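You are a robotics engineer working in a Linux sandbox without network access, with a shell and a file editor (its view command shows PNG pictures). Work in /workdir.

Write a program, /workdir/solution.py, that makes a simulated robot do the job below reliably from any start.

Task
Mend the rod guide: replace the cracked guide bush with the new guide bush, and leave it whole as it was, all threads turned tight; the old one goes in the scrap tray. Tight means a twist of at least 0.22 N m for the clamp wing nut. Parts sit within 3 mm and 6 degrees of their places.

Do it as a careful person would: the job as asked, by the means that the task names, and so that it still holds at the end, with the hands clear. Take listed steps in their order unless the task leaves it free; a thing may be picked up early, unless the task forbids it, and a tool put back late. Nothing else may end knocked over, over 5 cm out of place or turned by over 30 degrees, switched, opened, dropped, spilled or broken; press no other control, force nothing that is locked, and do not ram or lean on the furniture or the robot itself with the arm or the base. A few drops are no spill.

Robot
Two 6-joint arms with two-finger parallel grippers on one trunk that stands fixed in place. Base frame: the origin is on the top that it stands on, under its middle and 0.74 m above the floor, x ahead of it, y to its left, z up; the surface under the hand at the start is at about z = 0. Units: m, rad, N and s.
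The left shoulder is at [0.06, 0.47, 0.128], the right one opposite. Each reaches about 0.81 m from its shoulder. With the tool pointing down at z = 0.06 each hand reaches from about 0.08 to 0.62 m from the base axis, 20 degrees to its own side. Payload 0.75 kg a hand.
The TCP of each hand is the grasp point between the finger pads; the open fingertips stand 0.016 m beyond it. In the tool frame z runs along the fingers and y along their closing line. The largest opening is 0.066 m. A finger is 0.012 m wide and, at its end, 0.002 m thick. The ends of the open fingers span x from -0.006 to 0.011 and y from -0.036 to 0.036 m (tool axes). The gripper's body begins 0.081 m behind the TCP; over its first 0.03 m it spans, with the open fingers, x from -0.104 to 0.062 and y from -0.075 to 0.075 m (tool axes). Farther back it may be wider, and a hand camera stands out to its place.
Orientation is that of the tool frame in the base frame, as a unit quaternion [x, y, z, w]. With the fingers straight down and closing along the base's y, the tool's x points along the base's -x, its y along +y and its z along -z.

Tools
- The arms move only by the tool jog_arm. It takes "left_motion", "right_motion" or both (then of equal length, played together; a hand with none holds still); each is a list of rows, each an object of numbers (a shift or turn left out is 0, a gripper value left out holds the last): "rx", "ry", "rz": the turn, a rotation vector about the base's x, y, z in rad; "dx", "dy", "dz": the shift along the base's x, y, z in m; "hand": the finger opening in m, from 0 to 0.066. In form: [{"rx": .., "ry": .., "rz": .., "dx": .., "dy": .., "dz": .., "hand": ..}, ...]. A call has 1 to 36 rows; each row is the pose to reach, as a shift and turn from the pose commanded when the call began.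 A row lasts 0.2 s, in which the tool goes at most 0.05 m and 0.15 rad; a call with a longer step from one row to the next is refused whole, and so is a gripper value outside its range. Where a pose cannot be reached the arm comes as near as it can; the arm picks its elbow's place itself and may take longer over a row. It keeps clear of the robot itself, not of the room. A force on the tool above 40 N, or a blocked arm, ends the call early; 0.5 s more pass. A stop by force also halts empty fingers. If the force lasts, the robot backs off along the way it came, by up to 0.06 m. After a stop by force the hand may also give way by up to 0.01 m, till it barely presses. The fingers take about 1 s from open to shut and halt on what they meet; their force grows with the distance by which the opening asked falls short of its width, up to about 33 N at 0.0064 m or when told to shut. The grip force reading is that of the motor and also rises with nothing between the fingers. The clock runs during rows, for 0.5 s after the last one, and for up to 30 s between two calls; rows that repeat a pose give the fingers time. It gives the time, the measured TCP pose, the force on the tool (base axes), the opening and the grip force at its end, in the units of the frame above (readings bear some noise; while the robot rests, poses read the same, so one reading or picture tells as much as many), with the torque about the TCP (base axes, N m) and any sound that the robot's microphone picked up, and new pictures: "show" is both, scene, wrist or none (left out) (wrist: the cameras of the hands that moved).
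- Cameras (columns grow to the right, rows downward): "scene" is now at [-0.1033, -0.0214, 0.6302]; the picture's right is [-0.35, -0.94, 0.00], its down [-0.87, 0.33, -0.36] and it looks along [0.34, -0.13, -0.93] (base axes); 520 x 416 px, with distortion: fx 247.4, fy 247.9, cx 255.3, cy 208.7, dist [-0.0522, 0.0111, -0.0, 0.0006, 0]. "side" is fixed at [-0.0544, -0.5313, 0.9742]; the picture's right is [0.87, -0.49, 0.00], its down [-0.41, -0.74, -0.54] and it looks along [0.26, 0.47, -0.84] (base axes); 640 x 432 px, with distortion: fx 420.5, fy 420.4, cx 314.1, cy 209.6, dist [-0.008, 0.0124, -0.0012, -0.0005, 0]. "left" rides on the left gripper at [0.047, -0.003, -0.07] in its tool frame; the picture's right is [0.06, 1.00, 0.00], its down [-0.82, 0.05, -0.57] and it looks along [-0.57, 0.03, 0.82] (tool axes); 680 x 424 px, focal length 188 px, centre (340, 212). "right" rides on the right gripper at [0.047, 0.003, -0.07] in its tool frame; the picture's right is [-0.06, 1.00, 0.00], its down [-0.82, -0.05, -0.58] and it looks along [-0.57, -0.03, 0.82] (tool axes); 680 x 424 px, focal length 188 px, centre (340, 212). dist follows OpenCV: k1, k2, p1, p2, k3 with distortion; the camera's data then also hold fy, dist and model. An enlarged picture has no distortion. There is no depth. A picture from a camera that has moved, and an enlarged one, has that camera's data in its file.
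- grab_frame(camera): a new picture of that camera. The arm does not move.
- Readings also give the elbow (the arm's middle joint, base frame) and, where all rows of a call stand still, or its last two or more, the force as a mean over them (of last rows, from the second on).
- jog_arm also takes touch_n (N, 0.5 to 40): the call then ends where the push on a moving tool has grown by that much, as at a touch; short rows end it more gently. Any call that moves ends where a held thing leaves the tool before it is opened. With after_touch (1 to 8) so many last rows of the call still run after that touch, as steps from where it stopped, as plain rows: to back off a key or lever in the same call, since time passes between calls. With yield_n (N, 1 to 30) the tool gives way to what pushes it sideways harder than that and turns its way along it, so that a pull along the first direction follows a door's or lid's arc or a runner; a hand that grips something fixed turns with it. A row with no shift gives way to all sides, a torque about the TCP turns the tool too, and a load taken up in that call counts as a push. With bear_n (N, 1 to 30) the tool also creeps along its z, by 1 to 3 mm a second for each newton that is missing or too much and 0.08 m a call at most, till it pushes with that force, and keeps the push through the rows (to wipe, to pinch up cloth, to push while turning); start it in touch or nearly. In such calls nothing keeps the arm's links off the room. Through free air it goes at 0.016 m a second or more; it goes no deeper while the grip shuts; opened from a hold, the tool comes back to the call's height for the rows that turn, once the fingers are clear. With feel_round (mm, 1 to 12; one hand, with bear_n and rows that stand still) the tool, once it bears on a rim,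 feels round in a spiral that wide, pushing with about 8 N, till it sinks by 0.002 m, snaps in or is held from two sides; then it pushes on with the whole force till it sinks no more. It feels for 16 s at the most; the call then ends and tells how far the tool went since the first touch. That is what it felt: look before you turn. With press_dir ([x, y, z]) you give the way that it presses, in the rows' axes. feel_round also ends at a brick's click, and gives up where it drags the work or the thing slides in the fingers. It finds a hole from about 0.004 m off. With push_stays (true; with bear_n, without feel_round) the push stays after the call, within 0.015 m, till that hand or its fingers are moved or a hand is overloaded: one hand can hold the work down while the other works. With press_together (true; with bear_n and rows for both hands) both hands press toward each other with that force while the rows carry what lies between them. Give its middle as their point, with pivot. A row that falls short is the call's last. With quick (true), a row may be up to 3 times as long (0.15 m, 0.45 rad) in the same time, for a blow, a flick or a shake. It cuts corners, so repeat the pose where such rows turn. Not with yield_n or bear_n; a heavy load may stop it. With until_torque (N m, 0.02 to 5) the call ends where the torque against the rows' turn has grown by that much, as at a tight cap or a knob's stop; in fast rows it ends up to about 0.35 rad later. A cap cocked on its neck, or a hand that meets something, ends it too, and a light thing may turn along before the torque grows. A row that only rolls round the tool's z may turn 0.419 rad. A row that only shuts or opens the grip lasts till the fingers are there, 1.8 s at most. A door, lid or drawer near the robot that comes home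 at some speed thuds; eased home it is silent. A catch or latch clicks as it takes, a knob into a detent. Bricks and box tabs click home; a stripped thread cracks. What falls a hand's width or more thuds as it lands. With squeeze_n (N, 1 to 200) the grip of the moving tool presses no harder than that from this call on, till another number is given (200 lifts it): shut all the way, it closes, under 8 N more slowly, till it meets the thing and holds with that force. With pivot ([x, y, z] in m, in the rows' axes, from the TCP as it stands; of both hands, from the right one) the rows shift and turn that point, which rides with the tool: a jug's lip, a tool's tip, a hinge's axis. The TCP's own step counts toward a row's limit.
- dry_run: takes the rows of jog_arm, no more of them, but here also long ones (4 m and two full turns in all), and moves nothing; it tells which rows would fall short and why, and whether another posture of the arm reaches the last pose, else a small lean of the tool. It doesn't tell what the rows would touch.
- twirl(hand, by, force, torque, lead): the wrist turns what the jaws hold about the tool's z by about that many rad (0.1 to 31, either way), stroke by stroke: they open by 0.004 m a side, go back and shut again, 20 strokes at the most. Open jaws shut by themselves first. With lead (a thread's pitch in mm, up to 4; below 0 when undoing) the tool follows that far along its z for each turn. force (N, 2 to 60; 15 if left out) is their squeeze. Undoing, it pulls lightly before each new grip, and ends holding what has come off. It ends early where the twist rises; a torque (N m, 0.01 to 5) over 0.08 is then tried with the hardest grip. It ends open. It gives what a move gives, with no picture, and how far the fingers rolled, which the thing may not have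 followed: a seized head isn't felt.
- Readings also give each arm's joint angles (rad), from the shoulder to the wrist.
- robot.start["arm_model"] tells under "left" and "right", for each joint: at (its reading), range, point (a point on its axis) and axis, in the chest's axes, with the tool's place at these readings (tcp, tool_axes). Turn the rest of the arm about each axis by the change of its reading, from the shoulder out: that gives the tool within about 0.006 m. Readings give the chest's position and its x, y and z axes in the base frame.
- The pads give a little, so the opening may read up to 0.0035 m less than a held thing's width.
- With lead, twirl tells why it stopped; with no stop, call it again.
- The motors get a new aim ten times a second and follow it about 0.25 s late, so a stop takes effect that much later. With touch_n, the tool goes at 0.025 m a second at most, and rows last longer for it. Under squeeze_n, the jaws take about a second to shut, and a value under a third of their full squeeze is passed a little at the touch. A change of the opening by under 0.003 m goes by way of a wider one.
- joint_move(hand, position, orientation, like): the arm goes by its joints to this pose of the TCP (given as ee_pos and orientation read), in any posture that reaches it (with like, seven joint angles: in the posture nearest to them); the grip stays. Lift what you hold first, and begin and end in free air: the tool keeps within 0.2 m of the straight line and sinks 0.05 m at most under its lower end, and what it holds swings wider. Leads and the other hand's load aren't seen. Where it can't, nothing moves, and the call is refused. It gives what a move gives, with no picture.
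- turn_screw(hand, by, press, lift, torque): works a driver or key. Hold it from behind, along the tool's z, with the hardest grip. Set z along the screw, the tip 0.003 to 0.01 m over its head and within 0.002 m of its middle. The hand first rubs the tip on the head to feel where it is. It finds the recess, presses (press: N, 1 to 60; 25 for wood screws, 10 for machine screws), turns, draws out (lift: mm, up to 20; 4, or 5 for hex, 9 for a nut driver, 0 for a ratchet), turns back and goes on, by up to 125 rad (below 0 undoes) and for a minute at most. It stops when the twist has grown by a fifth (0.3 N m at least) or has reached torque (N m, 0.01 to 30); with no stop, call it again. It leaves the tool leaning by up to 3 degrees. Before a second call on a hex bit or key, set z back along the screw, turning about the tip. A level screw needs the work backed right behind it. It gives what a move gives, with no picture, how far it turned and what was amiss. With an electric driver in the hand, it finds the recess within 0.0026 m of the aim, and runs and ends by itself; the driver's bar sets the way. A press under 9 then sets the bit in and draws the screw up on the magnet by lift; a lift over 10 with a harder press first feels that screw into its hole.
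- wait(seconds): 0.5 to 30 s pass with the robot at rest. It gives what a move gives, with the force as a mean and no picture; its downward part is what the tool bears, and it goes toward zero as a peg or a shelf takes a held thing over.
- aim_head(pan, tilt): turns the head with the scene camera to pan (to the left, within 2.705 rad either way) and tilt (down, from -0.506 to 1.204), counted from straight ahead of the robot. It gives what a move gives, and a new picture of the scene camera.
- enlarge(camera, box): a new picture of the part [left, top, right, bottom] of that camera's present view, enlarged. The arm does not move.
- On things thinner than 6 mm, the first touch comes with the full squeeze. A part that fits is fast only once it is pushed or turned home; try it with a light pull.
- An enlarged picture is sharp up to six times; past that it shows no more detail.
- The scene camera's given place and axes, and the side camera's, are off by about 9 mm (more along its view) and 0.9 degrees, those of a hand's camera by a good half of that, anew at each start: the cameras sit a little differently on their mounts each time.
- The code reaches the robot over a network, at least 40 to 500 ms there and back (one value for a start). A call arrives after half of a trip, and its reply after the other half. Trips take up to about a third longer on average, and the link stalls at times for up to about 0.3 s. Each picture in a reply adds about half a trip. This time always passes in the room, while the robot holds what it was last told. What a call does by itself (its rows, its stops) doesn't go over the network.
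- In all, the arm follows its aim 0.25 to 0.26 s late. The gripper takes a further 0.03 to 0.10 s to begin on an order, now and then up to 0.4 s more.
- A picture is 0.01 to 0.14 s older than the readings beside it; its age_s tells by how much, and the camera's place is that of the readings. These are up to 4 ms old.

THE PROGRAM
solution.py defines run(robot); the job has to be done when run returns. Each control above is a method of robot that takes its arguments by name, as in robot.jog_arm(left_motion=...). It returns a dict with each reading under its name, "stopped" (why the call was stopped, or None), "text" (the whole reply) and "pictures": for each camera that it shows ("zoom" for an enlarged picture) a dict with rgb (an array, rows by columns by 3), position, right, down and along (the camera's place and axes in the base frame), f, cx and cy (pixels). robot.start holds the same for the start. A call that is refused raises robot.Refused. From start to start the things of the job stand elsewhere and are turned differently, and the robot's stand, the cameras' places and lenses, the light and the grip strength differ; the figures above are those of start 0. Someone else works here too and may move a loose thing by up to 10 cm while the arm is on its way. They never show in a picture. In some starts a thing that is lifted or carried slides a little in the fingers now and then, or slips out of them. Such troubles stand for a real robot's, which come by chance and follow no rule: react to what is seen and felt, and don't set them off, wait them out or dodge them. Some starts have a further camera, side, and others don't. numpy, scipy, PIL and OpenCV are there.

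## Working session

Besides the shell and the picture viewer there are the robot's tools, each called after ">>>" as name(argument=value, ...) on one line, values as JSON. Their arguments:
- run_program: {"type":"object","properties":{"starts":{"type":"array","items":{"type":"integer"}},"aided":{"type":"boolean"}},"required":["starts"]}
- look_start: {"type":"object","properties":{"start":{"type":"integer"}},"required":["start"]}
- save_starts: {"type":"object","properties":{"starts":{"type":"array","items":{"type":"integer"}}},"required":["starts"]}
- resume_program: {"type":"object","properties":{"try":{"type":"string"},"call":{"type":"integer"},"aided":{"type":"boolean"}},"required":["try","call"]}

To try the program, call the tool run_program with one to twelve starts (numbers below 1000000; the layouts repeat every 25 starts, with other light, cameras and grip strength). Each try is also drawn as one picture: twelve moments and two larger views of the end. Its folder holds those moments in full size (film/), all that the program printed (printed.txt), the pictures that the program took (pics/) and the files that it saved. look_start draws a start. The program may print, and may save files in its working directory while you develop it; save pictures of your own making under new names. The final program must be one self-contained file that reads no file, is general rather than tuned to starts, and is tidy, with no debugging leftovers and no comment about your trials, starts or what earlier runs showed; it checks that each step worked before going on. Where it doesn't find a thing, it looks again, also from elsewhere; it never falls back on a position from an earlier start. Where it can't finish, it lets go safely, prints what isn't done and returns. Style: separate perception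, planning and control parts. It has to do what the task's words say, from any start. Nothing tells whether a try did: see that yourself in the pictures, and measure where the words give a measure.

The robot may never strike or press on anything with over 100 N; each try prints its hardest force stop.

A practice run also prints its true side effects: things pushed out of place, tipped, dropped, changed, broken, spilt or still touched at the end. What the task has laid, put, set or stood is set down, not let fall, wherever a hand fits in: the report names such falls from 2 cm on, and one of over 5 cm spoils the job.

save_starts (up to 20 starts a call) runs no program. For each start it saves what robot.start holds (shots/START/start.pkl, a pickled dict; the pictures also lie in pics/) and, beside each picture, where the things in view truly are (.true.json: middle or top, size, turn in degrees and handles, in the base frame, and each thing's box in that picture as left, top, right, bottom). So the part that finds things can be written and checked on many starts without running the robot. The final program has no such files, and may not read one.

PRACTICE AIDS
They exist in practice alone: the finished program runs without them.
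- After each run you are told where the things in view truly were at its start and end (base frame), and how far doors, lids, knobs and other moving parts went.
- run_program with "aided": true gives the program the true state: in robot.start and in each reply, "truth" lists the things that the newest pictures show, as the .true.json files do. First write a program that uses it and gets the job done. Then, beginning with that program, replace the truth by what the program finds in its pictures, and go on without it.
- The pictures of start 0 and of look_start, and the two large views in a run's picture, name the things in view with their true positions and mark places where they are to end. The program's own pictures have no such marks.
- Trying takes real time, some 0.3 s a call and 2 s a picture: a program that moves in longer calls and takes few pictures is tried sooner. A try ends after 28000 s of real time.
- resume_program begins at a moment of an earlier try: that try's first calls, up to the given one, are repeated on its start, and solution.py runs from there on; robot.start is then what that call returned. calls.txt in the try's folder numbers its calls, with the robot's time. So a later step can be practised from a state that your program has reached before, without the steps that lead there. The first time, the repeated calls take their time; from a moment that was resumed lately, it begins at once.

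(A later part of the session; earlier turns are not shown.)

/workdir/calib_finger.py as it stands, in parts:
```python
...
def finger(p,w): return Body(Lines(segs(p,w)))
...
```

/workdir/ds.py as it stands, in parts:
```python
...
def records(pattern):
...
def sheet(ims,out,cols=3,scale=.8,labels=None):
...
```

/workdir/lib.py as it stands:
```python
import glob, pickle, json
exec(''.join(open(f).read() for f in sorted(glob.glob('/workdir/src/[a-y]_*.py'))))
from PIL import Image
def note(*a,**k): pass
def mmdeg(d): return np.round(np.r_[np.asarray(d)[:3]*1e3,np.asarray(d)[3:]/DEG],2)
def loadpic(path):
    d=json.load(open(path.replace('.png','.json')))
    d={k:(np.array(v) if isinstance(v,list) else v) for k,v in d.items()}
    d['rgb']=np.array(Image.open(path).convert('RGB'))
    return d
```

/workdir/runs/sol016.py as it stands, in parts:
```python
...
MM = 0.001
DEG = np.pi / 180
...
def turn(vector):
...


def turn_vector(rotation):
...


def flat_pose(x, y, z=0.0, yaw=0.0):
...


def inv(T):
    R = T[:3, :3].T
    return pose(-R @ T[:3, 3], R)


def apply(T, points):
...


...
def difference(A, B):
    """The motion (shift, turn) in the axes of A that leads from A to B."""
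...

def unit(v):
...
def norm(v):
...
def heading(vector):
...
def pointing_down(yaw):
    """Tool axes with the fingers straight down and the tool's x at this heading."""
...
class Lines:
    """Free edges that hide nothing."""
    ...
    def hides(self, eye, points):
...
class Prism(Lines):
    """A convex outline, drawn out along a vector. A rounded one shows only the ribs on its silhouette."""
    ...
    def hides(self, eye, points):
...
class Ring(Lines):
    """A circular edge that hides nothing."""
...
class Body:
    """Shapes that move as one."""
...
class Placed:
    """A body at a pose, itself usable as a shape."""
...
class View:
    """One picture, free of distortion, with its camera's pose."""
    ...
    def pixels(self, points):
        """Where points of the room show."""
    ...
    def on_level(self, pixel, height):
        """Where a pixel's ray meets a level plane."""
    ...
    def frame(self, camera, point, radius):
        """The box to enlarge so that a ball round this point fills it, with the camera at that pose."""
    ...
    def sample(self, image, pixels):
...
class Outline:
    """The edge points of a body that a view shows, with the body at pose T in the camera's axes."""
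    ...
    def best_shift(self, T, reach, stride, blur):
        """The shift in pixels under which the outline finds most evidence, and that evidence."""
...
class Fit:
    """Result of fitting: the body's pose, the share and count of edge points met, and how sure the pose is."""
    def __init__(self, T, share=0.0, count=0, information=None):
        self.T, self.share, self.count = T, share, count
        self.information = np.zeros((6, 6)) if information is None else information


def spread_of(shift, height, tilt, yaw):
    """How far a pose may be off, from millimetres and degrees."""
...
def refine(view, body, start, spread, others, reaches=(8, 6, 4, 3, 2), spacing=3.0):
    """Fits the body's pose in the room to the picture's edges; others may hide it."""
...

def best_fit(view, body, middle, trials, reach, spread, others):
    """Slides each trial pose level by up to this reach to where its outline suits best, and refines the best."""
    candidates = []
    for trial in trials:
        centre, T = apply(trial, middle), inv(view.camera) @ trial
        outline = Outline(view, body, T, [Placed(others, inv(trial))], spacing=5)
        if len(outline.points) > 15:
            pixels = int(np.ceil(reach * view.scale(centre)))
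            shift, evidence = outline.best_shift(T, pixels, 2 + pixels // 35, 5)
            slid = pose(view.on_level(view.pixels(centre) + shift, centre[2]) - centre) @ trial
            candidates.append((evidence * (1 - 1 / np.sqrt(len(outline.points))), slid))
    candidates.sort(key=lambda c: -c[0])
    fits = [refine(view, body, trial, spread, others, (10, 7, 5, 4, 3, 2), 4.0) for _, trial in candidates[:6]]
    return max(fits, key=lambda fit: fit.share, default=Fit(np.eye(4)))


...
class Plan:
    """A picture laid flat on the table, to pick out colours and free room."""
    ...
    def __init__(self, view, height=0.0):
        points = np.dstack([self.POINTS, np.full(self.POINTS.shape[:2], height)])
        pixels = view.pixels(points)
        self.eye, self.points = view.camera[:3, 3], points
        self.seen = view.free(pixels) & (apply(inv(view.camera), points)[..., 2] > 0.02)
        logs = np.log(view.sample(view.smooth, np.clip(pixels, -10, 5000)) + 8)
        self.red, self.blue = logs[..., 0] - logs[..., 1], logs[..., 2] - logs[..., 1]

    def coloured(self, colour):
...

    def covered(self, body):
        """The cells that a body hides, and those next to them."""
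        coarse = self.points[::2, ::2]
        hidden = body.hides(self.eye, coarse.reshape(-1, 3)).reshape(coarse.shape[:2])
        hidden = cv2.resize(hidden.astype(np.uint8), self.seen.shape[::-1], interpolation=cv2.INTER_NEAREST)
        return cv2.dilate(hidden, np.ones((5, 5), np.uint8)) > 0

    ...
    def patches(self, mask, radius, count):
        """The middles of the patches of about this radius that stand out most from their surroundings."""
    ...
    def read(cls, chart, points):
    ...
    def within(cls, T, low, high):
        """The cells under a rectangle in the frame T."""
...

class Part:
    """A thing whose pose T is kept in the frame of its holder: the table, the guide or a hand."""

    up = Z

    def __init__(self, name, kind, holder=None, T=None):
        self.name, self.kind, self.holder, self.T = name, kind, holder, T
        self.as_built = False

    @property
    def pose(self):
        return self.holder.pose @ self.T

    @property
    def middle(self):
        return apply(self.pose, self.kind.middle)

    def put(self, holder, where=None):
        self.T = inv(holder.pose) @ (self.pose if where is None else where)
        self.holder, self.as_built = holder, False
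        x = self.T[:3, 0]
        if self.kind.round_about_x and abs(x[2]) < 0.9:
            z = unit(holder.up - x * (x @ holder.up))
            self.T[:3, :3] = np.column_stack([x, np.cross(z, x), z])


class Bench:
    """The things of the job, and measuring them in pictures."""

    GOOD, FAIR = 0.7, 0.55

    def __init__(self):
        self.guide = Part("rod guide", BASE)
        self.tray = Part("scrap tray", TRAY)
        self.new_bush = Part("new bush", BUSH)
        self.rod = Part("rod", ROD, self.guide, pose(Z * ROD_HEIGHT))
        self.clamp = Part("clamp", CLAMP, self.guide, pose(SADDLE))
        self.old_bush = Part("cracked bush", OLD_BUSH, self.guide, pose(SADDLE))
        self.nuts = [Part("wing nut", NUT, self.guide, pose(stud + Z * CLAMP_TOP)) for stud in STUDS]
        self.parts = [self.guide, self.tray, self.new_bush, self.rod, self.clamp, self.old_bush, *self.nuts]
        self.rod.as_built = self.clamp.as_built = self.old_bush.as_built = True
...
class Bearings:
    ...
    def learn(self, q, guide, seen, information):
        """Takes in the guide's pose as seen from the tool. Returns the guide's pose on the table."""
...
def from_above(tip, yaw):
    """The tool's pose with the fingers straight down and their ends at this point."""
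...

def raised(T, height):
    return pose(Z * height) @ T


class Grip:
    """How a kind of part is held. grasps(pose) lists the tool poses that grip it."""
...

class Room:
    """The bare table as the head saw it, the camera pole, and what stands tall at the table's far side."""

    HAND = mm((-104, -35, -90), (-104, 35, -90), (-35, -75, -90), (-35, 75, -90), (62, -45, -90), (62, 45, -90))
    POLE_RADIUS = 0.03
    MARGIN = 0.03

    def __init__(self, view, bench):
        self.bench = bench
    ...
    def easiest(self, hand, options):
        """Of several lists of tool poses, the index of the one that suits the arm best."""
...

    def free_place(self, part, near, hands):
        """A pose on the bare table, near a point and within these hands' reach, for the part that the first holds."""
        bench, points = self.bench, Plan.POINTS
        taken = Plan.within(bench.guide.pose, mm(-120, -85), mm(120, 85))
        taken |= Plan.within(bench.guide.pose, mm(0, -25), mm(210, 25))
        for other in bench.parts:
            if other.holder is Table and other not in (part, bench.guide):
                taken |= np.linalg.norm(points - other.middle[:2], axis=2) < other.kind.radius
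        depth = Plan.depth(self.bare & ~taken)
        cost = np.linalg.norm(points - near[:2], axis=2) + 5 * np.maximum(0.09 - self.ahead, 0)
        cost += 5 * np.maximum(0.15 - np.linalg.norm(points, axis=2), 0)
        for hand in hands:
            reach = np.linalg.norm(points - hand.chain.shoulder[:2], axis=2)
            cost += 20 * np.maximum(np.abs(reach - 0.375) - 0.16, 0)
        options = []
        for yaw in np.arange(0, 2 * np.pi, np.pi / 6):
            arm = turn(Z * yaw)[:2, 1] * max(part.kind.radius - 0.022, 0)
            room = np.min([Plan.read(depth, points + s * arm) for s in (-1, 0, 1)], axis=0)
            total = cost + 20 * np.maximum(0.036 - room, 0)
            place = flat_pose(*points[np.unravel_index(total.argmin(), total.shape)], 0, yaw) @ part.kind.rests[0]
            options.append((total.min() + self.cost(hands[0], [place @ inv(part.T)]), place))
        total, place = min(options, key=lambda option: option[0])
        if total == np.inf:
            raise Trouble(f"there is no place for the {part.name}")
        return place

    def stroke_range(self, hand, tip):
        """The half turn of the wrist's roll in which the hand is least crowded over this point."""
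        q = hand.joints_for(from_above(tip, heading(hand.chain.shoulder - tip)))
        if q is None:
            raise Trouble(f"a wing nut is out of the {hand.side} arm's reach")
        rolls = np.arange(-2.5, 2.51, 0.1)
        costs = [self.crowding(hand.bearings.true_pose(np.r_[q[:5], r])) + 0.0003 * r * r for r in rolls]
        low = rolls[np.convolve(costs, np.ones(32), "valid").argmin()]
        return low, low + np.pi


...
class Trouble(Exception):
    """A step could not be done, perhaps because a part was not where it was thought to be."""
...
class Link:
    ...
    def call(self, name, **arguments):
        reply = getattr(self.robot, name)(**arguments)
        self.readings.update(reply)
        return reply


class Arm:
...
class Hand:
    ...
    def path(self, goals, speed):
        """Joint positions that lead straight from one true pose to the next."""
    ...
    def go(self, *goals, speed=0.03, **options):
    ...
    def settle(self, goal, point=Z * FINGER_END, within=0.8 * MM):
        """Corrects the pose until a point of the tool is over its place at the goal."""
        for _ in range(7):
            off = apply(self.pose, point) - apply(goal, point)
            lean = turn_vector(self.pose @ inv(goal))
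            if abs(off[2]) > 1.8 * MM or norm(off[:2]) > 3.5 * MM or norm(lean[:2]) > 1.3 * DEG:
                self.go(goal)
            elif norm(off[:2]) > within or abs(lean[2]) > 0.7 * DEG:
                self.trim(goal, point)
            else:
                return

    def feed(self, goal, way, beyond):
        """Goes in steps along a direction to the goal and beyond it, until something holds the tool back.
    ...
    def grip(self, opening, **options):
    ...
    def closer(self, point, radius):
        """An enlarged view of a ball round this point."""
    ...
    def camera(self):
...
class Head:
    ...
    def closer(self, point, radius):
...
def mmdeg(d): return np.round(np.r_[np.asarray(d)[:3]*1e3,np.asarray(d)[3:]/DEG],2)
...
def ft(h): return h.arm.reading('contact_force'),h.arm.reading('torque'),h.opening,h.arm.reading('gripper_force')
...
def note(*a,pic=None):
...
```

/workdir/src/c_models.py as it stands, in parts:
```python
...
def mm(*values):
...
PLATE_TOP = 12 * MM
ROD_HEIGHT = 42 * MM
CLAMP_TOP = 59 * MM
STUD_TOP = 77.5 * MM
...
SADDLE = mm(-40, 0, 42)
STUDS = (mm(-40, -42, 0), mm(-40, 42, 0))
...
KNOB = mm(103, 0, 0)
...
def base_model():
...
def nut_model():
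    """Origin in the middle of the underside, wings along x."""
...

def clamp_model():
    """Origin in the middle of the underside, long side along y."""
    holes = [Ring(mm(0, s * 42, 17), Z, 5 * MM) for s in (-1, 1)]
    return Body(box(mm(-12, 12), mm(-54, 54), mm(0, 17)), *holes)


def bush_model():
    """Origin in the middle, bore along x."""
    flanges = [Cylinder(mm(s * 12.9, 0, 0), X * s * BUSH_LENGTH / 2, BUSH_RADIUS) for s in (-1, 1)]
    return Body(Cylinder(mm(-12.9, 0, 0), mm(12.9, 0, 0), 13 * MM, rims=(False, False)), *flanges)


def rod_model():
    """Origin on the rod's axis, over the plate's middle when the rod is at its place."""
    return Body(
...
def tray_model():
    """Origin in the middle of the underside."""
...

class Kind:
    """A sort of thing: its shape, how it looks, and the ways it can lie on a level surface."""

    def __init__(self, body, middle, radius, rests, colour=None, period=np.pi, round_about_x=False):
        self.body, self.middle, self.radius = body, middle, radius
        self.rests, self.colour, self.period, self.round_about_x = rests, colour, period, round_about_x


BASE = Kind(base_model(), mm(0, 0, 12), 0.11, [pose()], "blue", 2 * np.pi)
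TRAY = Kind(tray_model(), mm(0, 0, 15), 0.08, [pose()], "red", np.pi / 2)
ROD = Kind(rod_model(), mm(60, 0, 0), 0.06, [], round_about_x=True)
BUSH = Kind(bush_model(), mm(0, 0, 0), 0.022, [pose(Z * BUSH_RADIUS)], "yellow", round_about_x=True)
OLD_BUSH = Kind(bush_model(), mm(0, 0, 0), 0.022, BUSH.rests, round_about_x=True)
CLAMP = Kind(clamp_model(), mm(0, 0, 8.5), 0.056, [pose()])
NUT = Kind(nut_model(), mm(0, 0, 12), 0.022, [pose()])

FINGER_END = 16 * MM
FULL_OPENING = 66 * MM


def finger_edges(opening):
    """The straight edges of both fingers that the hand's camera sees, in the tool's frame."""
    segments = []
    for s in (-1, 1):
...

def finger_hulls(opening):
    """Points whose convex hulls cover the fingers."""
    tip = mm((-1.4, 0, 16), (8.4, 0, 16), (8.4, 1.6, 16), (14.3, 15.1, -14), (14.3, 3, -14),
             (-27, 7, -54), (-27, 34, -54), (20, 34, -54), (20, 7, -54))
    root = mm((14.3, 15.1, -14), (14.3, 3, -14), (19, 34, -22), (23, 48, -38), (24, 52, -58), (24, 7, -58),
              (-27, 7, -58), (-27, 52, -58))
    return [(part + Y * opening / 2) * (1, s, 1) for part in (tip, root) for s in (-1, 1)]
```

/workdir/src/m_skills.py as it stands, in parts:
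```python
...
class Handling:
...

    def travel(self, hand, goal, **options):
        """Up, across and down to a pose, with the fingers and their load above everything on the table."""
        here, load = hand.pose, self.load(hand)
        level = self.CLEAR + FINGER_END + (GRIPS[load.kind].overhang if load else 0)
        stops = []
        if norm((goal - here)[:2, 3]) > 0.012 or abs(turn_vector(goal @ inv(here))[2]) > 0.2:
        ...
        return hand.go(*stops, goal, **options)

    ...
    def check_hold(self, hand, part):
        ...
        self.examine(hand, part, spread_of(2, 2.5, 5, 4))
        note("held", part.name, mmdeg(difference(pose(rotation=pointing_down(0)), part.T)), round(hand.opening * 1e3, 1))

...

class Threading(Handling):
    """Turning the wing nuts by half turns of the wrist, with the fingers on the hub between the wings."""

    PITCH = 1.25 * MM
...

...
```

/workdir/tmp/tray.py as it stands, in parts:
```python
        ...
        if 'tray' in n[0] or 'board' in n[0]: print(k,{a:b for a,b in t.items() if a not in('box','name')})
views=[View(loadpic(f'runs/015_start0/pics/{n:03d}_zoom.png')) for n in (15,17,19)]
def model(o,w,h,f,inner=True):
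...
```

View /workdir/tmp/m.png

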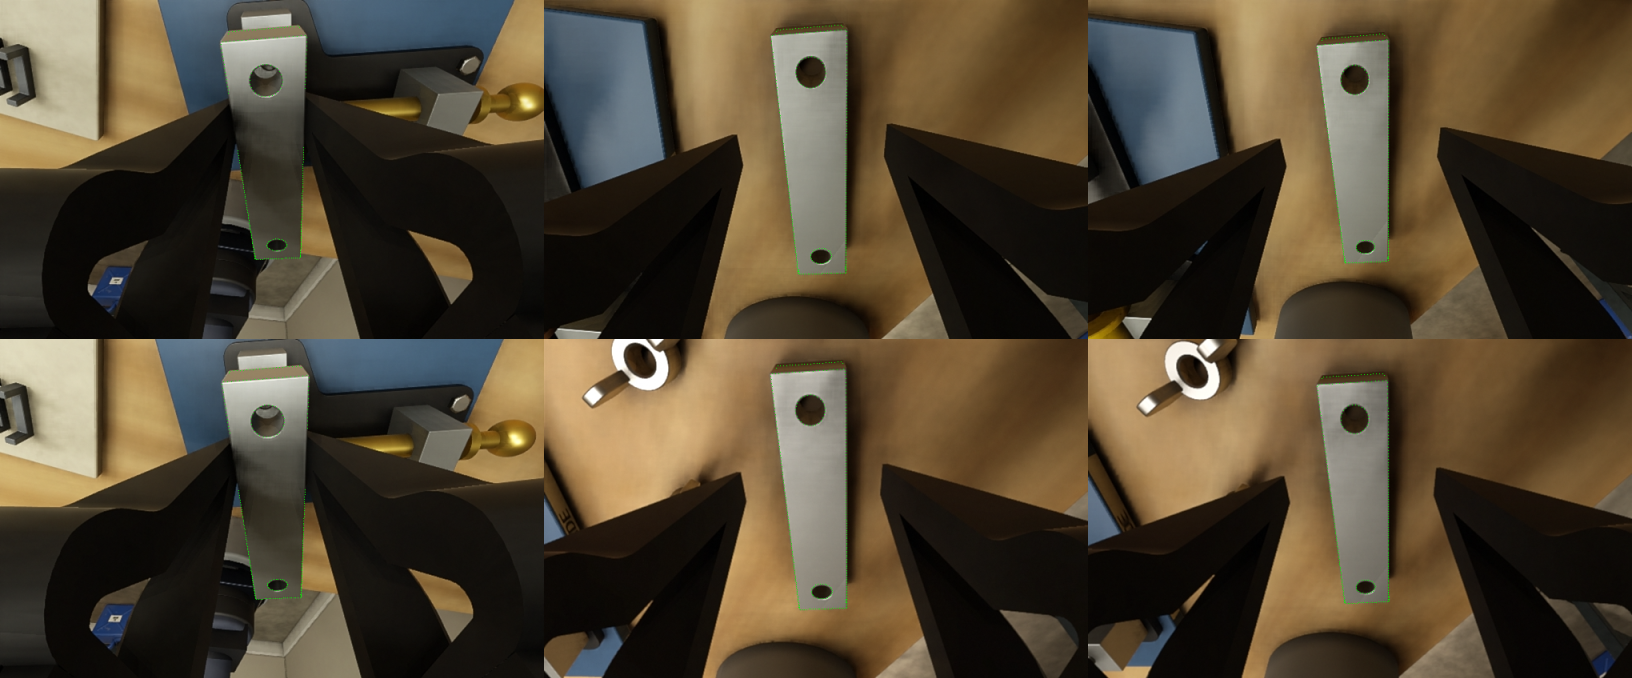

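```bash
cd /workdir; python3 - <<'E'
from ds import *
R=records('016*')
out=[]
for r in R:
    if r['file'].endswith('zoom.png'):
        d=os.path.dirname(r['file']) if 0 else None
    T=r['state'][4][2]
    if r['state'][4][4]=='type' and r['state'][r['index']][0]!='clamp':
        eye=apply(inv(T),r['camera'][:3,3]); c=apply(inv(r['camera']),T[:3,3])
        if c[2]>0.03 and abs(c[0]/c[2])<1.4 and -1<c[1]/c[2]<.3: out.append((abs(eye[0])/norm(eye)/norm(eye)**.5,r))
out.sort(key=lambda o:-o[0]); ims=[]
import os
for s,r in out[:14:2][:6]:
    fs=sorted(glob.glob(os.path.dirname(r['file'])+'/*.png')); f=[g for g in fs[:fs.index(r['file'])] if not g.endswith('zoom.png')][-1]
    v=View(loadpic(f)); v.camera=r['camera']; T=r['state'][4][2]; x,y=np.round(v.pixels(T[:3,3])).astype(int)
    im=cv2.copyMakeBorder(v.rgb,100,100,100,100,0)[y+100-53:y+100+53,x+100-85:x+100+85]; ims.append(cv2.resize(im,None,fx=4,fy=4,interpolation=cv2.INTER_CUBIC))
sheet(ims,'tmp/m.png',3,.8)
E
```

```text
(no output)
```

View /workdir/tmp/m.png

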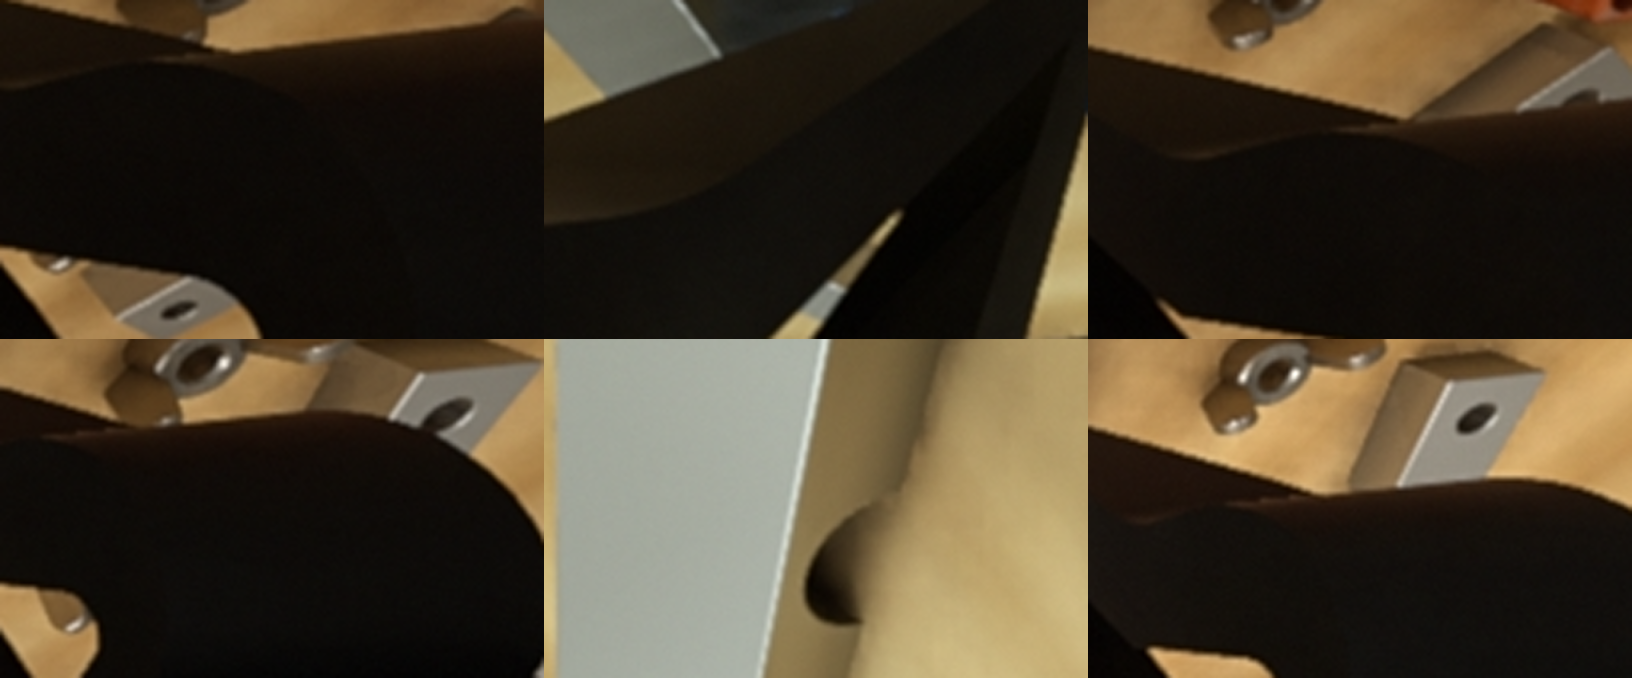

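```bash
cd /workdir; cp -r src tmp/src_016; cat > ed.py <<'E'
def sub(f,a,b):
    f='/workdir/src/'+[g for g in __import__('os').listdir('/workdir/src') if g.startswith(f)][0] if len(f)==1 else f
    s=open(f).read(); assert s.count(a)==1,(f,a[:80],s.count(a)); open(f,'w').write(s.replace(a,b))
def span(f,a,b,new):
    """replace from the start of a up to (not including) b; b=None: to the end"""
    f='/workdir/src/'+[g for g in __import__('os').listdir('/workdir/src') if g.startswith(f)][0] if len(f)==1 else f
    s=open(f).read(); assert s.count(a)==1,(f,a[:80],s.count(a)); i=s.index(a); j=len(s) if b is None else s.index(b,i+1)
    open(f,'w').write(s[:i]+new+s[j:])
E
python3 - <<'E'
from ed import *
span('c','def clamp_model','def bush_model','''def clamp_model():
    """Origin in the middle of the underside, long side along y."""
    arch = [(-13.5 * np.cos(a), 13.5 * np.sin(a)) for a in np.linspace(0, np.pi, 7)]
    underside = [(-54, 0), *arch, (54, 0)]
    outline = [*underside, (54, 17), (-54, 17), (-54, 0)]
    edges = [(mm(x, *a), mm(x, *b)) for x in (-12, 12) for a, b in zip(outline, outline[1:])]
    edges += [(mm(-12, s * y, z), mm(12, s * y, z)) for s in (-1, 1) for y, z in ((13.5, 0), (54, 0), (54, 17))]
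    slices = [Prism([mm(-12, *p) for p in (a, b, (b[0], 17), (a[0], 17))], mm(24, 0, 0), drawn=False)
              for a, b in zip(underside, underside[1:])]
    holes = [Ring(mm(0, y, z), Z, 5 * MM) for y in (-42, 42) for z in (0, 17)]
    return Body(Lines(edges), *slices, *holes)


''')
span('c','class Kind:','FINGER_END = ','''class Kind:
    """A sort of thing: its shape, how it looks, and the quarter turns by which it may have tumbled."""

    def __init__(self, body, middle, radius, tumbles=(), colour=None, period=np.pi, round_about_x=False):
        self.body, self.middle, self.radius = body, middle, radius
        self.tumbles, self.colour, self.period, self.round_about_x = tumbles, colour, period, round_about_x
        self.points = body.edges(np.ones(3), 3 * MM)[0]

    def resting(self, rotation):
        """The pose at which the thing, so turned, touches the table with its middle over the origin."""
        x, y, _ = rotation @ self.middle
        return pose((-x, -y, -(self.points @ rotation[2]).min()), rotation)


BASE = Kind(base_model(), mm(0, 0, 12), 0.11, colour="blue", period=2 * np.pi)
TRAY = Kind(tray_model(), mm(0, 0, 15), 0.08, colour="red", period=np.pi / 2)
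ROD = Kind(rod_model(), mm(60, 0, 0), 0.06, round_about_x=True)
BUSH = Kind(bush_model(), mm(0, 0, 0), 0.022, [0 * Y, Y], "yellow", round_about_x=True)
OLD_BUSH = Kind(bush_model(), mm(0, 0, 0), 0.022, BUSH.tumbles, round_about_x=True)
CLAMP = Kind(clamp_model(), mm(0, 0, 8.5), 0.056, [0 * Y, Y, 2 * Y])
NUT = Kind(nut_model(), mm(0, 0, 12), 0.022, [0 * X, X, X])

''')
span('d','def best_fit',None,'''def slid_home(view, body, middle, trials, reach):
    """Slides each trial pose level, by up to this reach, to where its outline suits best. The best come first."""
    scale, ranked = view.scale(apply(trials[0], middle)), []
    blur, pixels = int(np.clip(1.2 * MM * scale, 5, 11)), int(np.ceil(reach * scale))
    for trial in trials:
        centre, T = apply(trial, middle), inv(view.camera) @ trial
        outline = Outline(view, body, T, spacing=blur + 1)
        if len(outline.points) > 15:
            shift, evidence = outline.best_shift(T, pixels, max(blur // 2, 2 + pixels // 35), blur)
            slid = pose(view.on_level(view.pixels(centre) + shift, centre[2]) - centre) @ trial
            ranked.append((evidence * (1 - 1 / np.sqrt(len(outline.points))), slid))
    return [trial for _, trial in sorted(ranked, key=lambda pair: -pair[0])]


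def best_fit(view, body, middle, trials, reach, spread, others, count=6):
    """Refines the trial poses that suit the picture best, and keeps the best outcome."""
    fits = [refine(view, body, trial, spread, others, (10, 7, 5, 4, 3, 2), 4.0)
            for trial in slid_home(view, body, middle, trials, reach)[:count]]
    return max(fits, key=lambda fit: fit.merit, default=Fit(trials[0]))


def turned_about(T, point, vector):
    """Pose T turned about a point of its own, by a rotation vector in the room's axes."""
    centre, R = apply(T, point), turn(vector)
    return pose(centre - R @ centre, R) @ T


def scattered(T, middle, spread, count):
    """Poses strewn round T in height and turn."""
    steps = np.random.default_rng(count).normal(size=(count, 4)) * spread[2:]
    return [pose(Z * step[0]) @ turned_about(T, middle, step[1:]) for step in steps]
''')
sub('d','''        self.T, self.share, self.count = T, share, count
''','''        self.T, self.share, self.count = T, share, count
        self.merit = share * count / (count + 8)
''')
sub('e','''        logs = np.log(view.sample(view.smooth, np.clip(pixels, -10, 5000)) + 8)
        self.red, self.blue = logs[..., 0] - logs[..., 1], logs[..., 2] - logs[..., 1]
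''','''        logs = np.log(view.sample(view.smooth, np.clip(pixels, -10, 5000)) + 8)
        self.light, self.red, self.blue = logs[..., 1], logs[..., 0] - logs[..., 1], logs[..., 2] - logs[..., 1]
''')
sub('e','''    def covered(self''','''    def standing_out(self):
        """Where the colour differs from that all round."""
        tones = np.clip(np.dstack([self.light * 40, self.red * 160 + 128, self.blue * 80 + 128]), 0, 255).astype(np.uint8)
        contrast = np.linalg.norm(tones - cv2.medianBlur(tones, 25).astype(float), axis=2)
        return np.clip(contrast / 16 - 0.4, 0, 1) * self.seen

    def covered(self''')
span('f','class Part:',None,'''class Part:
    """A thing whose pose T is kept in the frame of its holder: the table, the guide or a hand."""

    up = Z

    def __init__(self, name, kind, holder=None, T=None, seats=()):
        self.name, self.kind, self.holder, self.T, self.seats = name, kind, holder, T, seats
        self.as_built = self.lost = False
        self.grasp = None

    @property
    def pose(self):
        return self.holder.pose @ self.T

    @property
    def middle(self):
        return apply(self.pose, self.kind.middle)

    def put(self, holder, where=None):
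        self.T = inv(holder.pose) @ (self.pose if where is None else where)
        self.holder, self.as_built, self.lost = holder, False, False
        x = self.T[:3, 0]
        if self.kind.round_about_x and abs(x[2]) < 0.9:
            z = unit(holder.up - x * (x @ holder.up))
            self.T[:3, :3] = np.column_stack([x, np.cross(z, x), z])


class Bench:
    """The things of the job, and measuring them in pictures."""

    SURE, GOOD, FAIR = 0.8, 0.7, 0.58

    def __init__(self):
        self.guide = guide = Part("rod guide", BASE)
        self.tray = Part("scrap tray", TRAY)
        self.new_bush = Part("new bush", BUSH, seats=[SADDLE])
        self.rod = Part("rod", ROD, guide, pose(Z * ROD_HEIGHT))
        self.clamp = Part("clamp", CLAMP, guide, pose(SADDLE), [SADDLE])
        self.old_bush = Part("cracked bush", OLD_BUSH, guide, pose(SADDLE), [SADDLE])
        self.nuts = [Part("wing nut", NUT, guide, pose(stud + Z * CLAMP_TOP), [stud + Z * CLAMP_TOP]) for stud in STUDS]
        self.parts = [guide, self.tray, self.new_bush, self.rod, self.clamp, self.old_bush, *self.nuts]
        self.rod.as_built = self.clamp.as_built = self.old_bush.as_built = True

    def others(self, *left_out):
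        """All that is known but the parts named, as one body in the room's frame."""
        known = [part for part in self.parts if self.guide.holder and part.holder and not part.lost]
        return Body(*[Placed(part.kind.body, part.pose) for part in known if part not in left_out])

    def whole_guide(self):
        """The guide with the parts that have not been moved, and everything else."""
        built = [p for p in self.parts if p.as_built]
        return Body(BASE.body, *[Placed(p.kind.body, p.T) for p in built]), self.others(self.guide, *built)

    def over_guide(self, point, margin):
        return (np.abs(apply(inv(self.guide.pose), point)[:2]) < mm(100, 65) + margin).all()

    def sight(self, hand, view, insist):
        """Fits the guide in a hand's view, and so corrects both its pose and the hand's. Tells if it was found."""
        G, (body, others) = self.guide.pose, self.whole_guide()
        fit = refine(view, body, G, spread_of(4, 4, 1.2, 1.2), others, spacing=4.0)
        if insist and (fit.share < self.GOOD or hand.bearings.seen_at is None):
            trials = [pose(Z * z) @ G @ flat_pose(0, 0, 0, yaw * DEG)
                      for z in mm(-20, -10, 0, 10, 20) for yaw in range(-9, 10, 3)]
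            wide = best_fit(view, body, BASE.middle, trials, 0.05, spread_of(10, 10, 3.5, 3.5), others)
            fit = max(fit, wide, key=lambda f: f.share)
        note("sight", round(fit.share, 2), fit.count, mmdeg(difference(G, fit.T)), pic=(view, body, fit, others))
        if fit.share < (self.FAIR if insist else self.GOOD) or fit.count < 60:
            return False
        seen = hand.mount @ inv(view.camera) @ fit.T
        self.guide.T = hand.bearings.learn(hand.arm.joints, G, seen, fit.information)
        view.camera = hand.camera
        return True

    def measure(self, view, part, spread):
        """Fits a part near its known pose, and keeps the result if it is good."""
        kind, start, others = part.kind, part.pose, self.others(part)
        fit = refine(view, kind.body, start, spread, others)
        if fit.share < self.SURE:
            trials = [start] + scattered(start, kind.middle, 1.5 * spread, 80)
            wide = best_fit(view, kind.body, kind.middle, trials, 3 * spread[0], spread, others)
            fit = wide if wide.share > fit.share + 0.04 else fit
        note("measure", part.name, round(fit.share, 2), fit.count, mmdeg(difference(start, fit.T)), pic=(view, kind.body, fit, others), keep=(self, part, spread))
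        if fit.share >= self.FAIR:
            part.put(part.holder, fit.T)
        return fit.share >= self.FAIR

    def search(self, view, part, near, closer):
        """The pose of a part anywhere in a view, or None. closer(point, radius) gives a closer view."""
        kind, best = part.kind, Fit(None)
        plan = Plan(view, 0.015)
        mask = plan.coloured(kind.colour) if kind.colour else plan.standing_out()
        taken = plan.covered(self.others(part, self.guide, self.tray)) if kind.tumbles else plan.seen & False
        places = plan.patches(mask * ~taken, min(kind.radius, 1 if kind.colour else 0.02), 8 if kind.colour else 40)
        places = [np.r_[place, 0.015] for place in sorted(places, key=lambda place: norm(place - near[:2]))]
        for place in places[:6]:
            zoom = closer(place, 0.012 + 1.45 * kind.radius)
            fit = self.fit_tumbled(zoom, part, place) if kind.tumbles else self.fit_standing(zoom, part, place)
            note("search", part.name, round(fit.share, 2), fit.count, mmdeg(difference(np.eye(4), fit.T)), pic=(zoom, kind.body, fit, self.others(part)), keep=(self, part, place))
            best = max(best, fit, key=lambda f: f.merit * (f.count >= 60))
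            if best.share >= self.SURE:
                break
        return best.T if best.share >= (self.GOOD if kind.tumbles else self.FAIR) else None

    def fit_standing(self, view, part, place):
        """Fits a large thing that stands level on the table near a place, turned any way."""
        kind = part.kind
        body, others = self.whole_guide() if part is self.guide else (kind.body, self.others(part))
        trials = [flat_pose(*place[:2], 0, yaw) for yaw in np.arange(0, kind.period, 7.5 * DEG)]
        fit = best_fit(view, body, kind.middle, trials, 0.012 + 0.45 * kind.radius, spread_of(10, 6, 0.5, 5), others)
        fit.T = flat_pose(*fit.T[:2, 3], 0, heading(fit.T[:3, 0]))
        return fit

    def fit_tumbled(self, view, part, place):
        """Fits a small part that lies near a place in any way, on the table or on something."""
        kind, rng, trials = part.kind, np.random.default_rng(0), []
        pixel, highest = view.pixels(place), CLAMP_TOP if self.over_guide(place, 0.03) else PLATE_TOP
        for k in range(600):
            tumble = turn(kind.tumbles[k % len(kind.tumbles)] * np.pi / 2)
            rotation = turn(Z * rng.uniform(0, 2 * np.pi)) @ turn(rng.normal(0, 1 if k % 5 == 0 else 0.15, 3)) @ tumble
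            rest = raised(kind.resting(rotation), highest * rng.uniform() ** 2)
            trials.append(pose(view.on_level(pixel, apply(rest, kind.middle)[2]) * (1, 1, 0)) @ rest)
        spread, others = spread_of(6, 8, 10, 10), self.others(part)
        leaders = slid_home(view, kind.body, kind.middle, trials, 0.006 + 0.5 * kind.radius)[:8]
        trials = [T for leader in leaders for T in scattered(leader, kind.middle, 0.7 * spread, 16)] + leaders
        fit = best_fit(view, kind.body, kind.middle, trials or [rest], 0.004, spread, others, 10)
        twins = [turned_about(fit.T, kind.middle, fit.T[:3, axis] * angle)
                 for axis in range(3) for angle in (-np.pi / 2, np.pi / 2, np.pi)]
        return max(fit, best_fit(view, kind.body, kind.middle, twins, 0.004, spread, others, 4), key=lambda f: f.merit)

    def found(self, part, T):
        """Takes note of a part's pose after a search, and of whether it sits on its seat in the guide."""
        if part.holder and part.kind.period == np.pi and part.pose[:3, 0] @ T[:3, 0] < 0:
            T = T @ flat_pose(0, 0, 0, np.pi)
        at = apply(inv(self.guide.pose), T[:3, 3]) if part.seats else None
        seated = any(norm((at - seat)[:2]) < 4 * MM and at[2] > seat[2] - 6 * MM for seat in part.seats)
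        part.put(self.guide if seated else Table, T)
''')
sub('a','def inv(T):','''def raised(T, height):
    return pose(Z * height) @ T


def inv(T):''')
span('i','def raised(','class Room:','''class Grasp:
    """A way to hold a part, given in its frame: where the fingers end, how they point, and how they close.

    A proper grasp serves to fit the part. Any other only takes it to the bare table, where the hand leans
    over so that the finger named by rise (1, -1 or 0 for neither) comes uppermost and the part tips over.
    """

    def __init__(self, tip, approach, closing, width, rise=None, offset=3.5):
        axes = np.column_stack([np.cross(closing, approach), closing, approach])
        self.T = pose(mm(*tip), axes) @ pose(-X * offset * MM - Z * FINGER_END)
        self.width, self.opening = width * MM, (width + 15) * MM
        self.proper, self.lean = rise is None, -45 * DEG * (rise or 0)


SIGNS = (-1, 1)
NUT_FINGER_HEIGHT = 3.5 * MM
GRASPS = {
    NUT: [Grasp((0, 0, NUT_FINGER_HEIGHT / MM), -Z, s * Y, 17.7, offset=0) for s in SIGNS]
    + [Grasp((0, 2 * t, 6.4), -t * Y, s * Z, 12.8, s) for s in SIGNS for t in SIGNS]
    + [Grasp((-2 * t, 0, 6.4), -t * X, s * Y, 17.7, 1) for s in SIGNS for t in SIGNS]
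    + [Grasp((0, 0, 9), Z, s * Y, 17.7, 1) for s in SIGNS]
    + [Grasp((0, 0, 13), -Z, s * X, 40.3, 0) for s in SIGNS],
    CLAMP: [Grasp((0, 24 * s, 5), -Z, s * X, 24, offset=0) for s in SIGNS]
    + [Grasp((4 * t, -20 * s * t, 8.5), -t * X, s * Z, 17, s) for s in SIGNS for t in SIGNS]
    + [Grasp((0, -20 * s, 8), Z, s * X, 24, 1) for s in SIGNS]
    + [Grasp((0, -24 * s, 5), -Z, s * X, 24, 0) for s in SIGNS],
    BUSH: [Grasp((0, 0, 8), -Z, s * X, 35) for s in SIGNS]
    + [Grasp((10 * t, 0, 0), -t * X, closing, 34, 1) for closing in (Y, -Y, Z, -Z) for t in SIGNS]
    + [Grasp((0, 0, -4), -Z, s * Y, 26, 0) for s in SIGNS],
    ROD: [Grasp((KNOB[0] / MM, 0, -6), -Z, s * Y, 22, offset=3) for s in SIGNS],
}
GRASPS[OLD_BUSH] = GRASPS[BUSH]


''')
span('i','    def free_place','    def stroke_range','''    def best_grasp(self, hand, part, places):
        """The grasp that suits the part as it lies; a proper one has to suit one of these poses too."""
        others, costs = self.bench.others(part), []
        for grasp in GRASPS[part.kind]:
            T = part.pose @ grasp.T
            lean = np.arccos(np.clip(-T[2, 2], -1, 1))
            cost = self.cost(hand, [T, T @ pose(-Z * 0.05)]) + 2 * lean ** 2 if lean < 56 * DEG else np.inf
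            if cost < np.inf and not grasp.proper:
                cost += 1.0
            elif cost < np.inf and places:
                cost += min(self.cost(hand, [P @ grasp.T]) for P in places)
            if part.holder is Table:
                cost += 0.15 * others.hides(100 * Z, apply(T, finger_skin(grasp.opening))).sum()
            costs.append(cost)
        note("grasps", np.array(costs))
        return GRASPS[part.kind][int(np.argmin(costs))] if min(costs) < np.inf else None

    def free_place(self, part, near, hands):
        """A pose on the bare table, near a point and within these hands' reach, for the part that the first holds."""
        bench, points = self.bench, Plan.POINTS
        taken = Plan.within(bench.guide.pose, mm(-120, -85), mm(120, 85))
        taken |= Plan.within(bench.guide.pose, mm(0, -25), mm(210, 25))
        for other in bench.parts:
            if other.holder is Table and other not in (part, bench.guide):
                taken |= np.linalg.norm(points - other.middle[:2], axis=2) < other.kind.radius
        depth = Plan.depth(self.bare & ~taken)
        cost = np.linalg.norm(points - near[:2], axis=2) + 5 * np.maximum(0.09 - self.ahead, 0)
        cost += 5 * np.maximum(0.15 - np.linalg.norm(points, axis=2), 0)
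        for hand in hands:
            reach = np.linalg.norm(points - hand.chain.shoulder[:2], axis=2)
            cost += 20 * np.maximum(np.abs(reach - 0.375) - 0.16, 0)
        options = []
        for yaw in np.arange(0, 2 * np.pi, np.pi / 6):
            rest = part.kind.resting(pointing_down(yaw) @ turn(X * part.grasp.lean) @ part.grasp.T[:3, :3].T)
            ends = [s * rest[:3, 1] * max(part.kind.radius - 0.022, 0) for s in (-1, 0, 1)]
            low = [point * share for point in apply(rest @ part.grasp.T, self.HAND) if point[2] < 0.055 for share in (0.5, 1)]
            room = np.min([Plan.read(depth, points + point[:2]) for point in ends + low], axis=0)
            total = cost + 20 * np.maximum(0.036 - room, 0)
            place = pose((*points[np.unravel_index(total.argmin(), total.shape)], 0)) @ rest
            options.append((total.min() + self.cost(hands[0], [raised(place, z) @ inv(part.T) for z in (0, 0.1)]), place))
        total, place = min(options, key=lambda option: option[0])
        if total == np.inf:
            raise Trouble(f"there is no place for the {part.name}")
        return place

    def viewpoint(self, hand, spot):
        """A pose from which the hand's camera sees a spot of the table."""
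        back = (hand.chain.shoulder - spot) * (1, 1, 0)
        tip = spot * (1, 1, 0) + unit(back) * max(0.01, norm(back) - 0.52) + Z * max(0.1, spot[2] + 0.06)
        options = [[from_above(tip + away, heading(back) + k * np.pi / 4)]
                   for away in (0 * X, unit(back) * 0.06, unit(tip * (1, 1, 0)) * 0.06) for k in range(-2, 3)]
        return options[self.easiest(hand, options)][0]

''')
sub('c','def finger_hulls','''def finger_skin(opening):
    """Points all over the fingers' outsides."""
    sections = ((16, -1, 9, 2), (6, -5, 11, 6), (-4, -8, 13, 11), (-14, -12, 15, 15), (-26, -16, 19, 34), (-38, -21, 23, 46))
    return np.array([mm(x, 0, z) + s * Y * (opening / 2 + y * MM) for z, left, right, thick in sections
                     for x in np.linspace(left, right, 3) for y in np.linspace(0, thick, 3) for s in (-1, 1)])


def finger_hulls''')
sub('k','''        reply = getattr(self.robot, name)(**arguments)
''','''        try:
            reply = getattr(self.robot, name)(**arguments)
        except self.robot.Refused as refusal:
            raise Trouble(f"the robot refused a call ({refusal})") from refusal
''')
sub('l',"norm(lean[:2]) > 1.3 * DEG:","norm(lean[:2]) > 1.3 * DEG or abs(lean[2]) > 4 * DEG:")
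span('m','    def travel(','class Threading','''    def lowest(self, hand, T):
        """The height of the fingers' ends or of their load, with the tool at this pose."""
        load = self.load(hand)
        points = np.vstack([Z * FINGER_END, *([apply(load.T, load.kind.points)] if load else [])])
        return apply(T, points)[:, 2].min()

    def travel(self, hand, goal, **options):
        """Up, across and down to a pose, with the fingers and their load above everything on the table."""
        here, stops = hand.pose, []
        if norm((goal - here)[:2, 3]) > 0.012 or norm(turn_vector(goal @ inv(here))) > 0.2:
            gaps = [(T, self.CLEAR - self.lowest(hand, T)) for T in (here, goal)]
            stops = [raised(T, gap) for T, gap in gaps if gap > 3 * MM]
        return hand.go(*stops, goal, **options)

    def park(self, hand):
        inward = -np.sign(hand.chain.shoulder[1])
        goal = from_above(hand.chain.shoulder * (1, 1, 0) + (0.14, inward * 0.14, 0.19), heading((-1, -inward)))
        if norm(difference(hand.pose, goal)) > 0.03:
            self.travel(hand, goal)

    def use(self, hand):
        """Makes room for this hand, and lets it find its bearings."""
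        self.park(self.left if hand is self.right else self.right)
        if hand.bearings.seen_at is None:
            self.take_bearings(hand)

    def spot(self, part):
        """A part's pose as the head's camera finds it, from one side or another; None if it does not."""
        self.park(self.left)
        self.park(self.right)
        for pan in (0.0, 0.5, -0.5):
            view = self.head.view(pan)
            T = self.bench.search(view, part, part.middle if part.holder else mm(200, 0, 0), self.head.closer)
            if T is not None:
                return T

    def survey(self, part):
        T = self.spot(part)
        if T is None:
            raise Trouble(f"the {part.name} is not to be seen", part)
        self.bench.found(part, T)
        if part is self.bench.guide:
            self.room = Room(self.head.lens, self.bench)

    def likely_spots(self, part):
        """Where a lost part was last known, where the head sees it, and round the guide, which hides things."""
        yield part.middle
        T = self.spot(part)
        if T is not None:
            yield apply(T, part.kind.middle)
        for x, y in ((-90, -80), (-90, 80), (70, 80), (70, -80)):
            yield apply(self.bench.guide.pose, mm(x, y, 0))

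    def locate(self, part):
        """Finds a lost part with the right hand's camera."""
        hand = self.right
        self.use(hand)
        for spot in self.likely_spots(part):
            reply = self.travel(hand, self.room.viewpoint(hand, spot), opening=FULL_OPENING, show="wrist")
            T = self.bench.search(self.look(hand, reply, False), part, spot, hand.closer)
            if T is not None:
                return self.bench.found(part, T)
        raise Trouble(f"the {part.name} is not to be found", part)

    def look(self, hand, reply=None, insist=True):
        """Takes the hand's bearings from the guide. insist: the guide has to be in sight from here."""
        view = hand.view(reply)
        if not self.bench.sight(hand, view, insist) and insist:
            raise Trouble("the rod guide is not where it was")
        return view

    def take_bearings(self, hand):
        """Looks at the guide from well above it, twice over if this hand never has."""
        for height in (0.17, 0.13)[:1 + (hand.bearings.seen_at is None)]:
            middle = self.bench.guide.pose[:3, 3]
            back = (hand.chain.shoulder - middle) * (1, 1, 0)
            tip = middle + unit(back) * max(0.06, norm(back) - 0.5) + Z * height
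            self.look(hand, self.travel(hand, from_above(tip, heading(back) + (0.17 - height) * 10), show="wrist"))

    def examine(self, hand, part, spread):
        margin = 3 * spread[0] + 0.2 * part.kind.radius
        return self.bench.measure(hand.closer(part.middle, part.kind.radius + margin), part, spread)

    def find(self, hand, part, spread):
        if not self.examine(hand, part, spread):
            raise Trouble(f"the {part.name} is not where it was", part)

    def seize(self, hand, part, places):
        """Goes to a part, looks at it twice on the way down, and grips it."""
        built_in = part.holder is self.bench.guide
        spread = spread_of(1.5, 1, 1.5, 1.5) if built_in else spread_of(5, 6, 5, 5)
        for _ in range(4):
            grasp = self.room.best_grasp(hand, part, places)
            if grasp is None:
                raise Trouble(f"the {part.name} is out of the {hand.side} arm's reach")
            planned = part.pose @ grasp.T
            reply = self.travel(hand, planned @ pose(-Z * self.HOVER), opening=grasp.opening, show="wrist")
            self.look(hand, reply, built_in)
            self.find(hand, part, spread)
            change = difference(planned, part.pose @ grasp.T)
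            if norm(change[:3]) < 6 * MM and norm(change[3:]) < 10 * DEG:
                break
        else:
            raise Trouble(f"the {part.name} does not keep its place", part)
        goal = part.pose @ grasp.T
        if built_in or grasp.proper and not self.bench.over_guide(part.middle, 0.02):
            hand.go(goal, speed=0.012)
        elif hand.feed(goal, goal[:3, 2], 0.0) > 5 * MM:
            raise Trouble(f"the fingers do not get down to the {part.name}", part)
        self.look(hand, insist=built_in)
        self.find(hand, part, spread / 2)
        hand.settle(part.pose @ grasp.T, within=1 * MM)
        hand.grip(0.0)
        note("seize", part.name, grasp.proper, ft(hand))
        if abs(hand.opening + 1 * MM - grasp.width) > 2.5 * MM:
            raise Trouble(f"the {part.name} was not gripped", part)
        part.put(hand)
        part.grasp = grasp

    def draw_out(self, hand, part):
        """Lifts the held part straight off its seat."""
        height = 0.011
        if self.bench.over_guide(part.middle, 0.0):
            height = max(height, {CLAMP: STUD_TOP + 0.008, NUT: STUD_TOP + 0.008}.get(part.kind, 0.047) - self.lowest(hand, hand.pose))
        if hand.feed(raised(hand.pose, height), Z, 0.0) > 7 * MM:
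            raise Trouble(f"the {part.name} does not come off")
        self.check_hold(hand, part)

    def check_hold(self, hand, part):
        """Measures how the part sits in the fingers."""
        if hand.opening < part.grasp.width - 4.5 * MM:
            raise Trouble(f"the {part.name} slipped out of the fingers", part)
        self.examine(hand, part, spread_of(2, 2.5, 5, 4))
        note("held", part.name, mmdeg(part.grasp.T[:3, :3].T @ part.kind.middle * 0 + 0) if 0 else mmdeg(difference(inv(part.grasp.T), part.T)), round(hand.opening * 1e3, 1))

    def fetch(self, part, places=()):
        """Gets a part into a hand that can take it to one of these poses, held properly. Returns that hand.

        On the way it may have to be found again, turned up, or handed on by way of the table.
        """
        hands = [hand for hand in (self.right, self.left) if not places or self.room.serves(hand, part, places)]
        if not hands:
            raise Trouble(f"the seat of the {part.name} is out of reach")
        for _ in range(8):
            if part.lost:
                self.locate(part)
            hand = part.holder
            if hand not in (self.left, self.right):
                takers = [hand for hand in (self.right, self.left) if self.room.best_grasp(hand, part, ())]
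                hand = max(takers, key=lambda hand: hand in hands, default=self.right)
                self.use(hand)
                self.seize(hand, part, places if hand in hands else ())
                self.draw_out(hand, part)
            if hand in hands and part.grasp.proper:
                return hand
            self.put_aside(hand, part, hands[0])
        raise Trouble(f"the {part.name} does not come to lie so that it can be taken")

    def let_go(self, hand, part, holder, insist):
        """Opens, draws back, and measures how the part has come to rest."""
        hand.grip(part.grasp.opening)
        part.put(holder)
        self.look(hand, hand.go(raised(hand.pose, self.HOVER), speed=0.012, show="wrist"), insist)
        self.find(hand, part, spread_of(2, 2, 3, 3))

    def tip_over(self, hand, part):
        """With the part standing on an edge, loosens the grip and draws it over that edge with the upper finger."""
        hand.grip(hand.opening + 6 * MM)
        here = hand.pose
        back = -unit(here[:3, 2] * (1, 1, 0))
        hand.go(*[pose(back * a + Z * b) @ here for a, b in mm((12, 2), (30, 8), (45, 35))], speed=0.004, free=False)
        part.put(Table, part.pose if 0 else here @ part.T)
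        part.lost = True

    def set_down(self, hand, part, place):
        """Sets the held part down on a level surface, at this pose."""
        self.look(hand, self.travel(hand, raised(place, 0.014) @ inv(part.T), show="wrist"), False)
        self.check_hold(hand, part)
        if hand.feed(place @ inv(part.T), -Z, 0.018) > 8 * MM:
            raise Trouble(f"something is in the way of the {part.name}")
        if part.grasp.lean:
            self.tip_over(hand, part)
        else:
            self.let_go(hand, part, Table, False)

    def put_aside(self, hand, part, *takers):
        place = self.room.free_place(part, apply(self.bench.guide.pose, SADDLE), [hand, *takers])
        self.set_down(hand, part, place)

    def insert(self, hand, part, places, mouth):
        """Lowers the held part to one of these poses in the guide's frame; it enters at the height mouth above it."""
        guide = self.bench.guide
        place = places[self.room.easiest(hand, [[guide.pose @ P @ inv(part.T)] for P in places])]

        def tool(height):
            return raised(guide.pose @ place, height) @ inv(part.T)
        self.look(hand, self.travel(hand, tool(mouth + 0.016), show="wrist"))
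        for _ in range(4):
            self.check_hold(hand, part)
            self.look(hand, hand.go(tool(mouth + 4 * MM), speed=0.012, show="wrist"))
            self.check_hold(hand, part)
            hand.settle(tool(mouth + 4 * MM), part.T[:3, 3])
            if hand.feed(tool(0), -Z, 6 * MM) < 4 * MM:
                break
            self.look(hand, hand.go(tool(mouth + 0.01), speed=0.006, free=False, show="wrist"))
        else:
            raise Trouble(f"the {part.name} does not go in")
        self.let_go(hand, part, guide, True)
        note("inserted", part.name, mmdeg(difference(place, part.T)))


''')
sub('m','''        note("held", part.name, mmdeg(part.grasp.T[:3, :3].T @ part.kind.middle * 0 + 0) if 0 else mmdeg(''','''        note("held", part.name, mmdeg(''')
sub('m','part.put(Table, part.pose if 0 else here @ part.T)','part.put(Table, here @ part.T)')
sub('i','    def best_grasp(','''    def serves(self, hand, part, places):
        """Whether a hand that holds the part properly reaches one of these poses, with something to spare."""
        spare = pose(unit((places[0][:3, 3] - hand.chain.shoulder) * (1, 1, 0)) * 0.01 + Z * 0.07)
        return any(self.cost(hand, [spare @ P @ grasp.T]) < np.inf
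                   for P in places for grasp in GRASPS[part.kind] if grasp.proper)

    def best_grasp(''')
E
sed -n '/class Threading/,$p' src/m_skills.py | head -5
```

```text
class Threading(Handling):
    """Turning the wing nuts by half turns of the wrist, with the fingers on the hub between the wings."""

    PITCH = 1.25 * MM
    THREAD = 7.7 * MM
```

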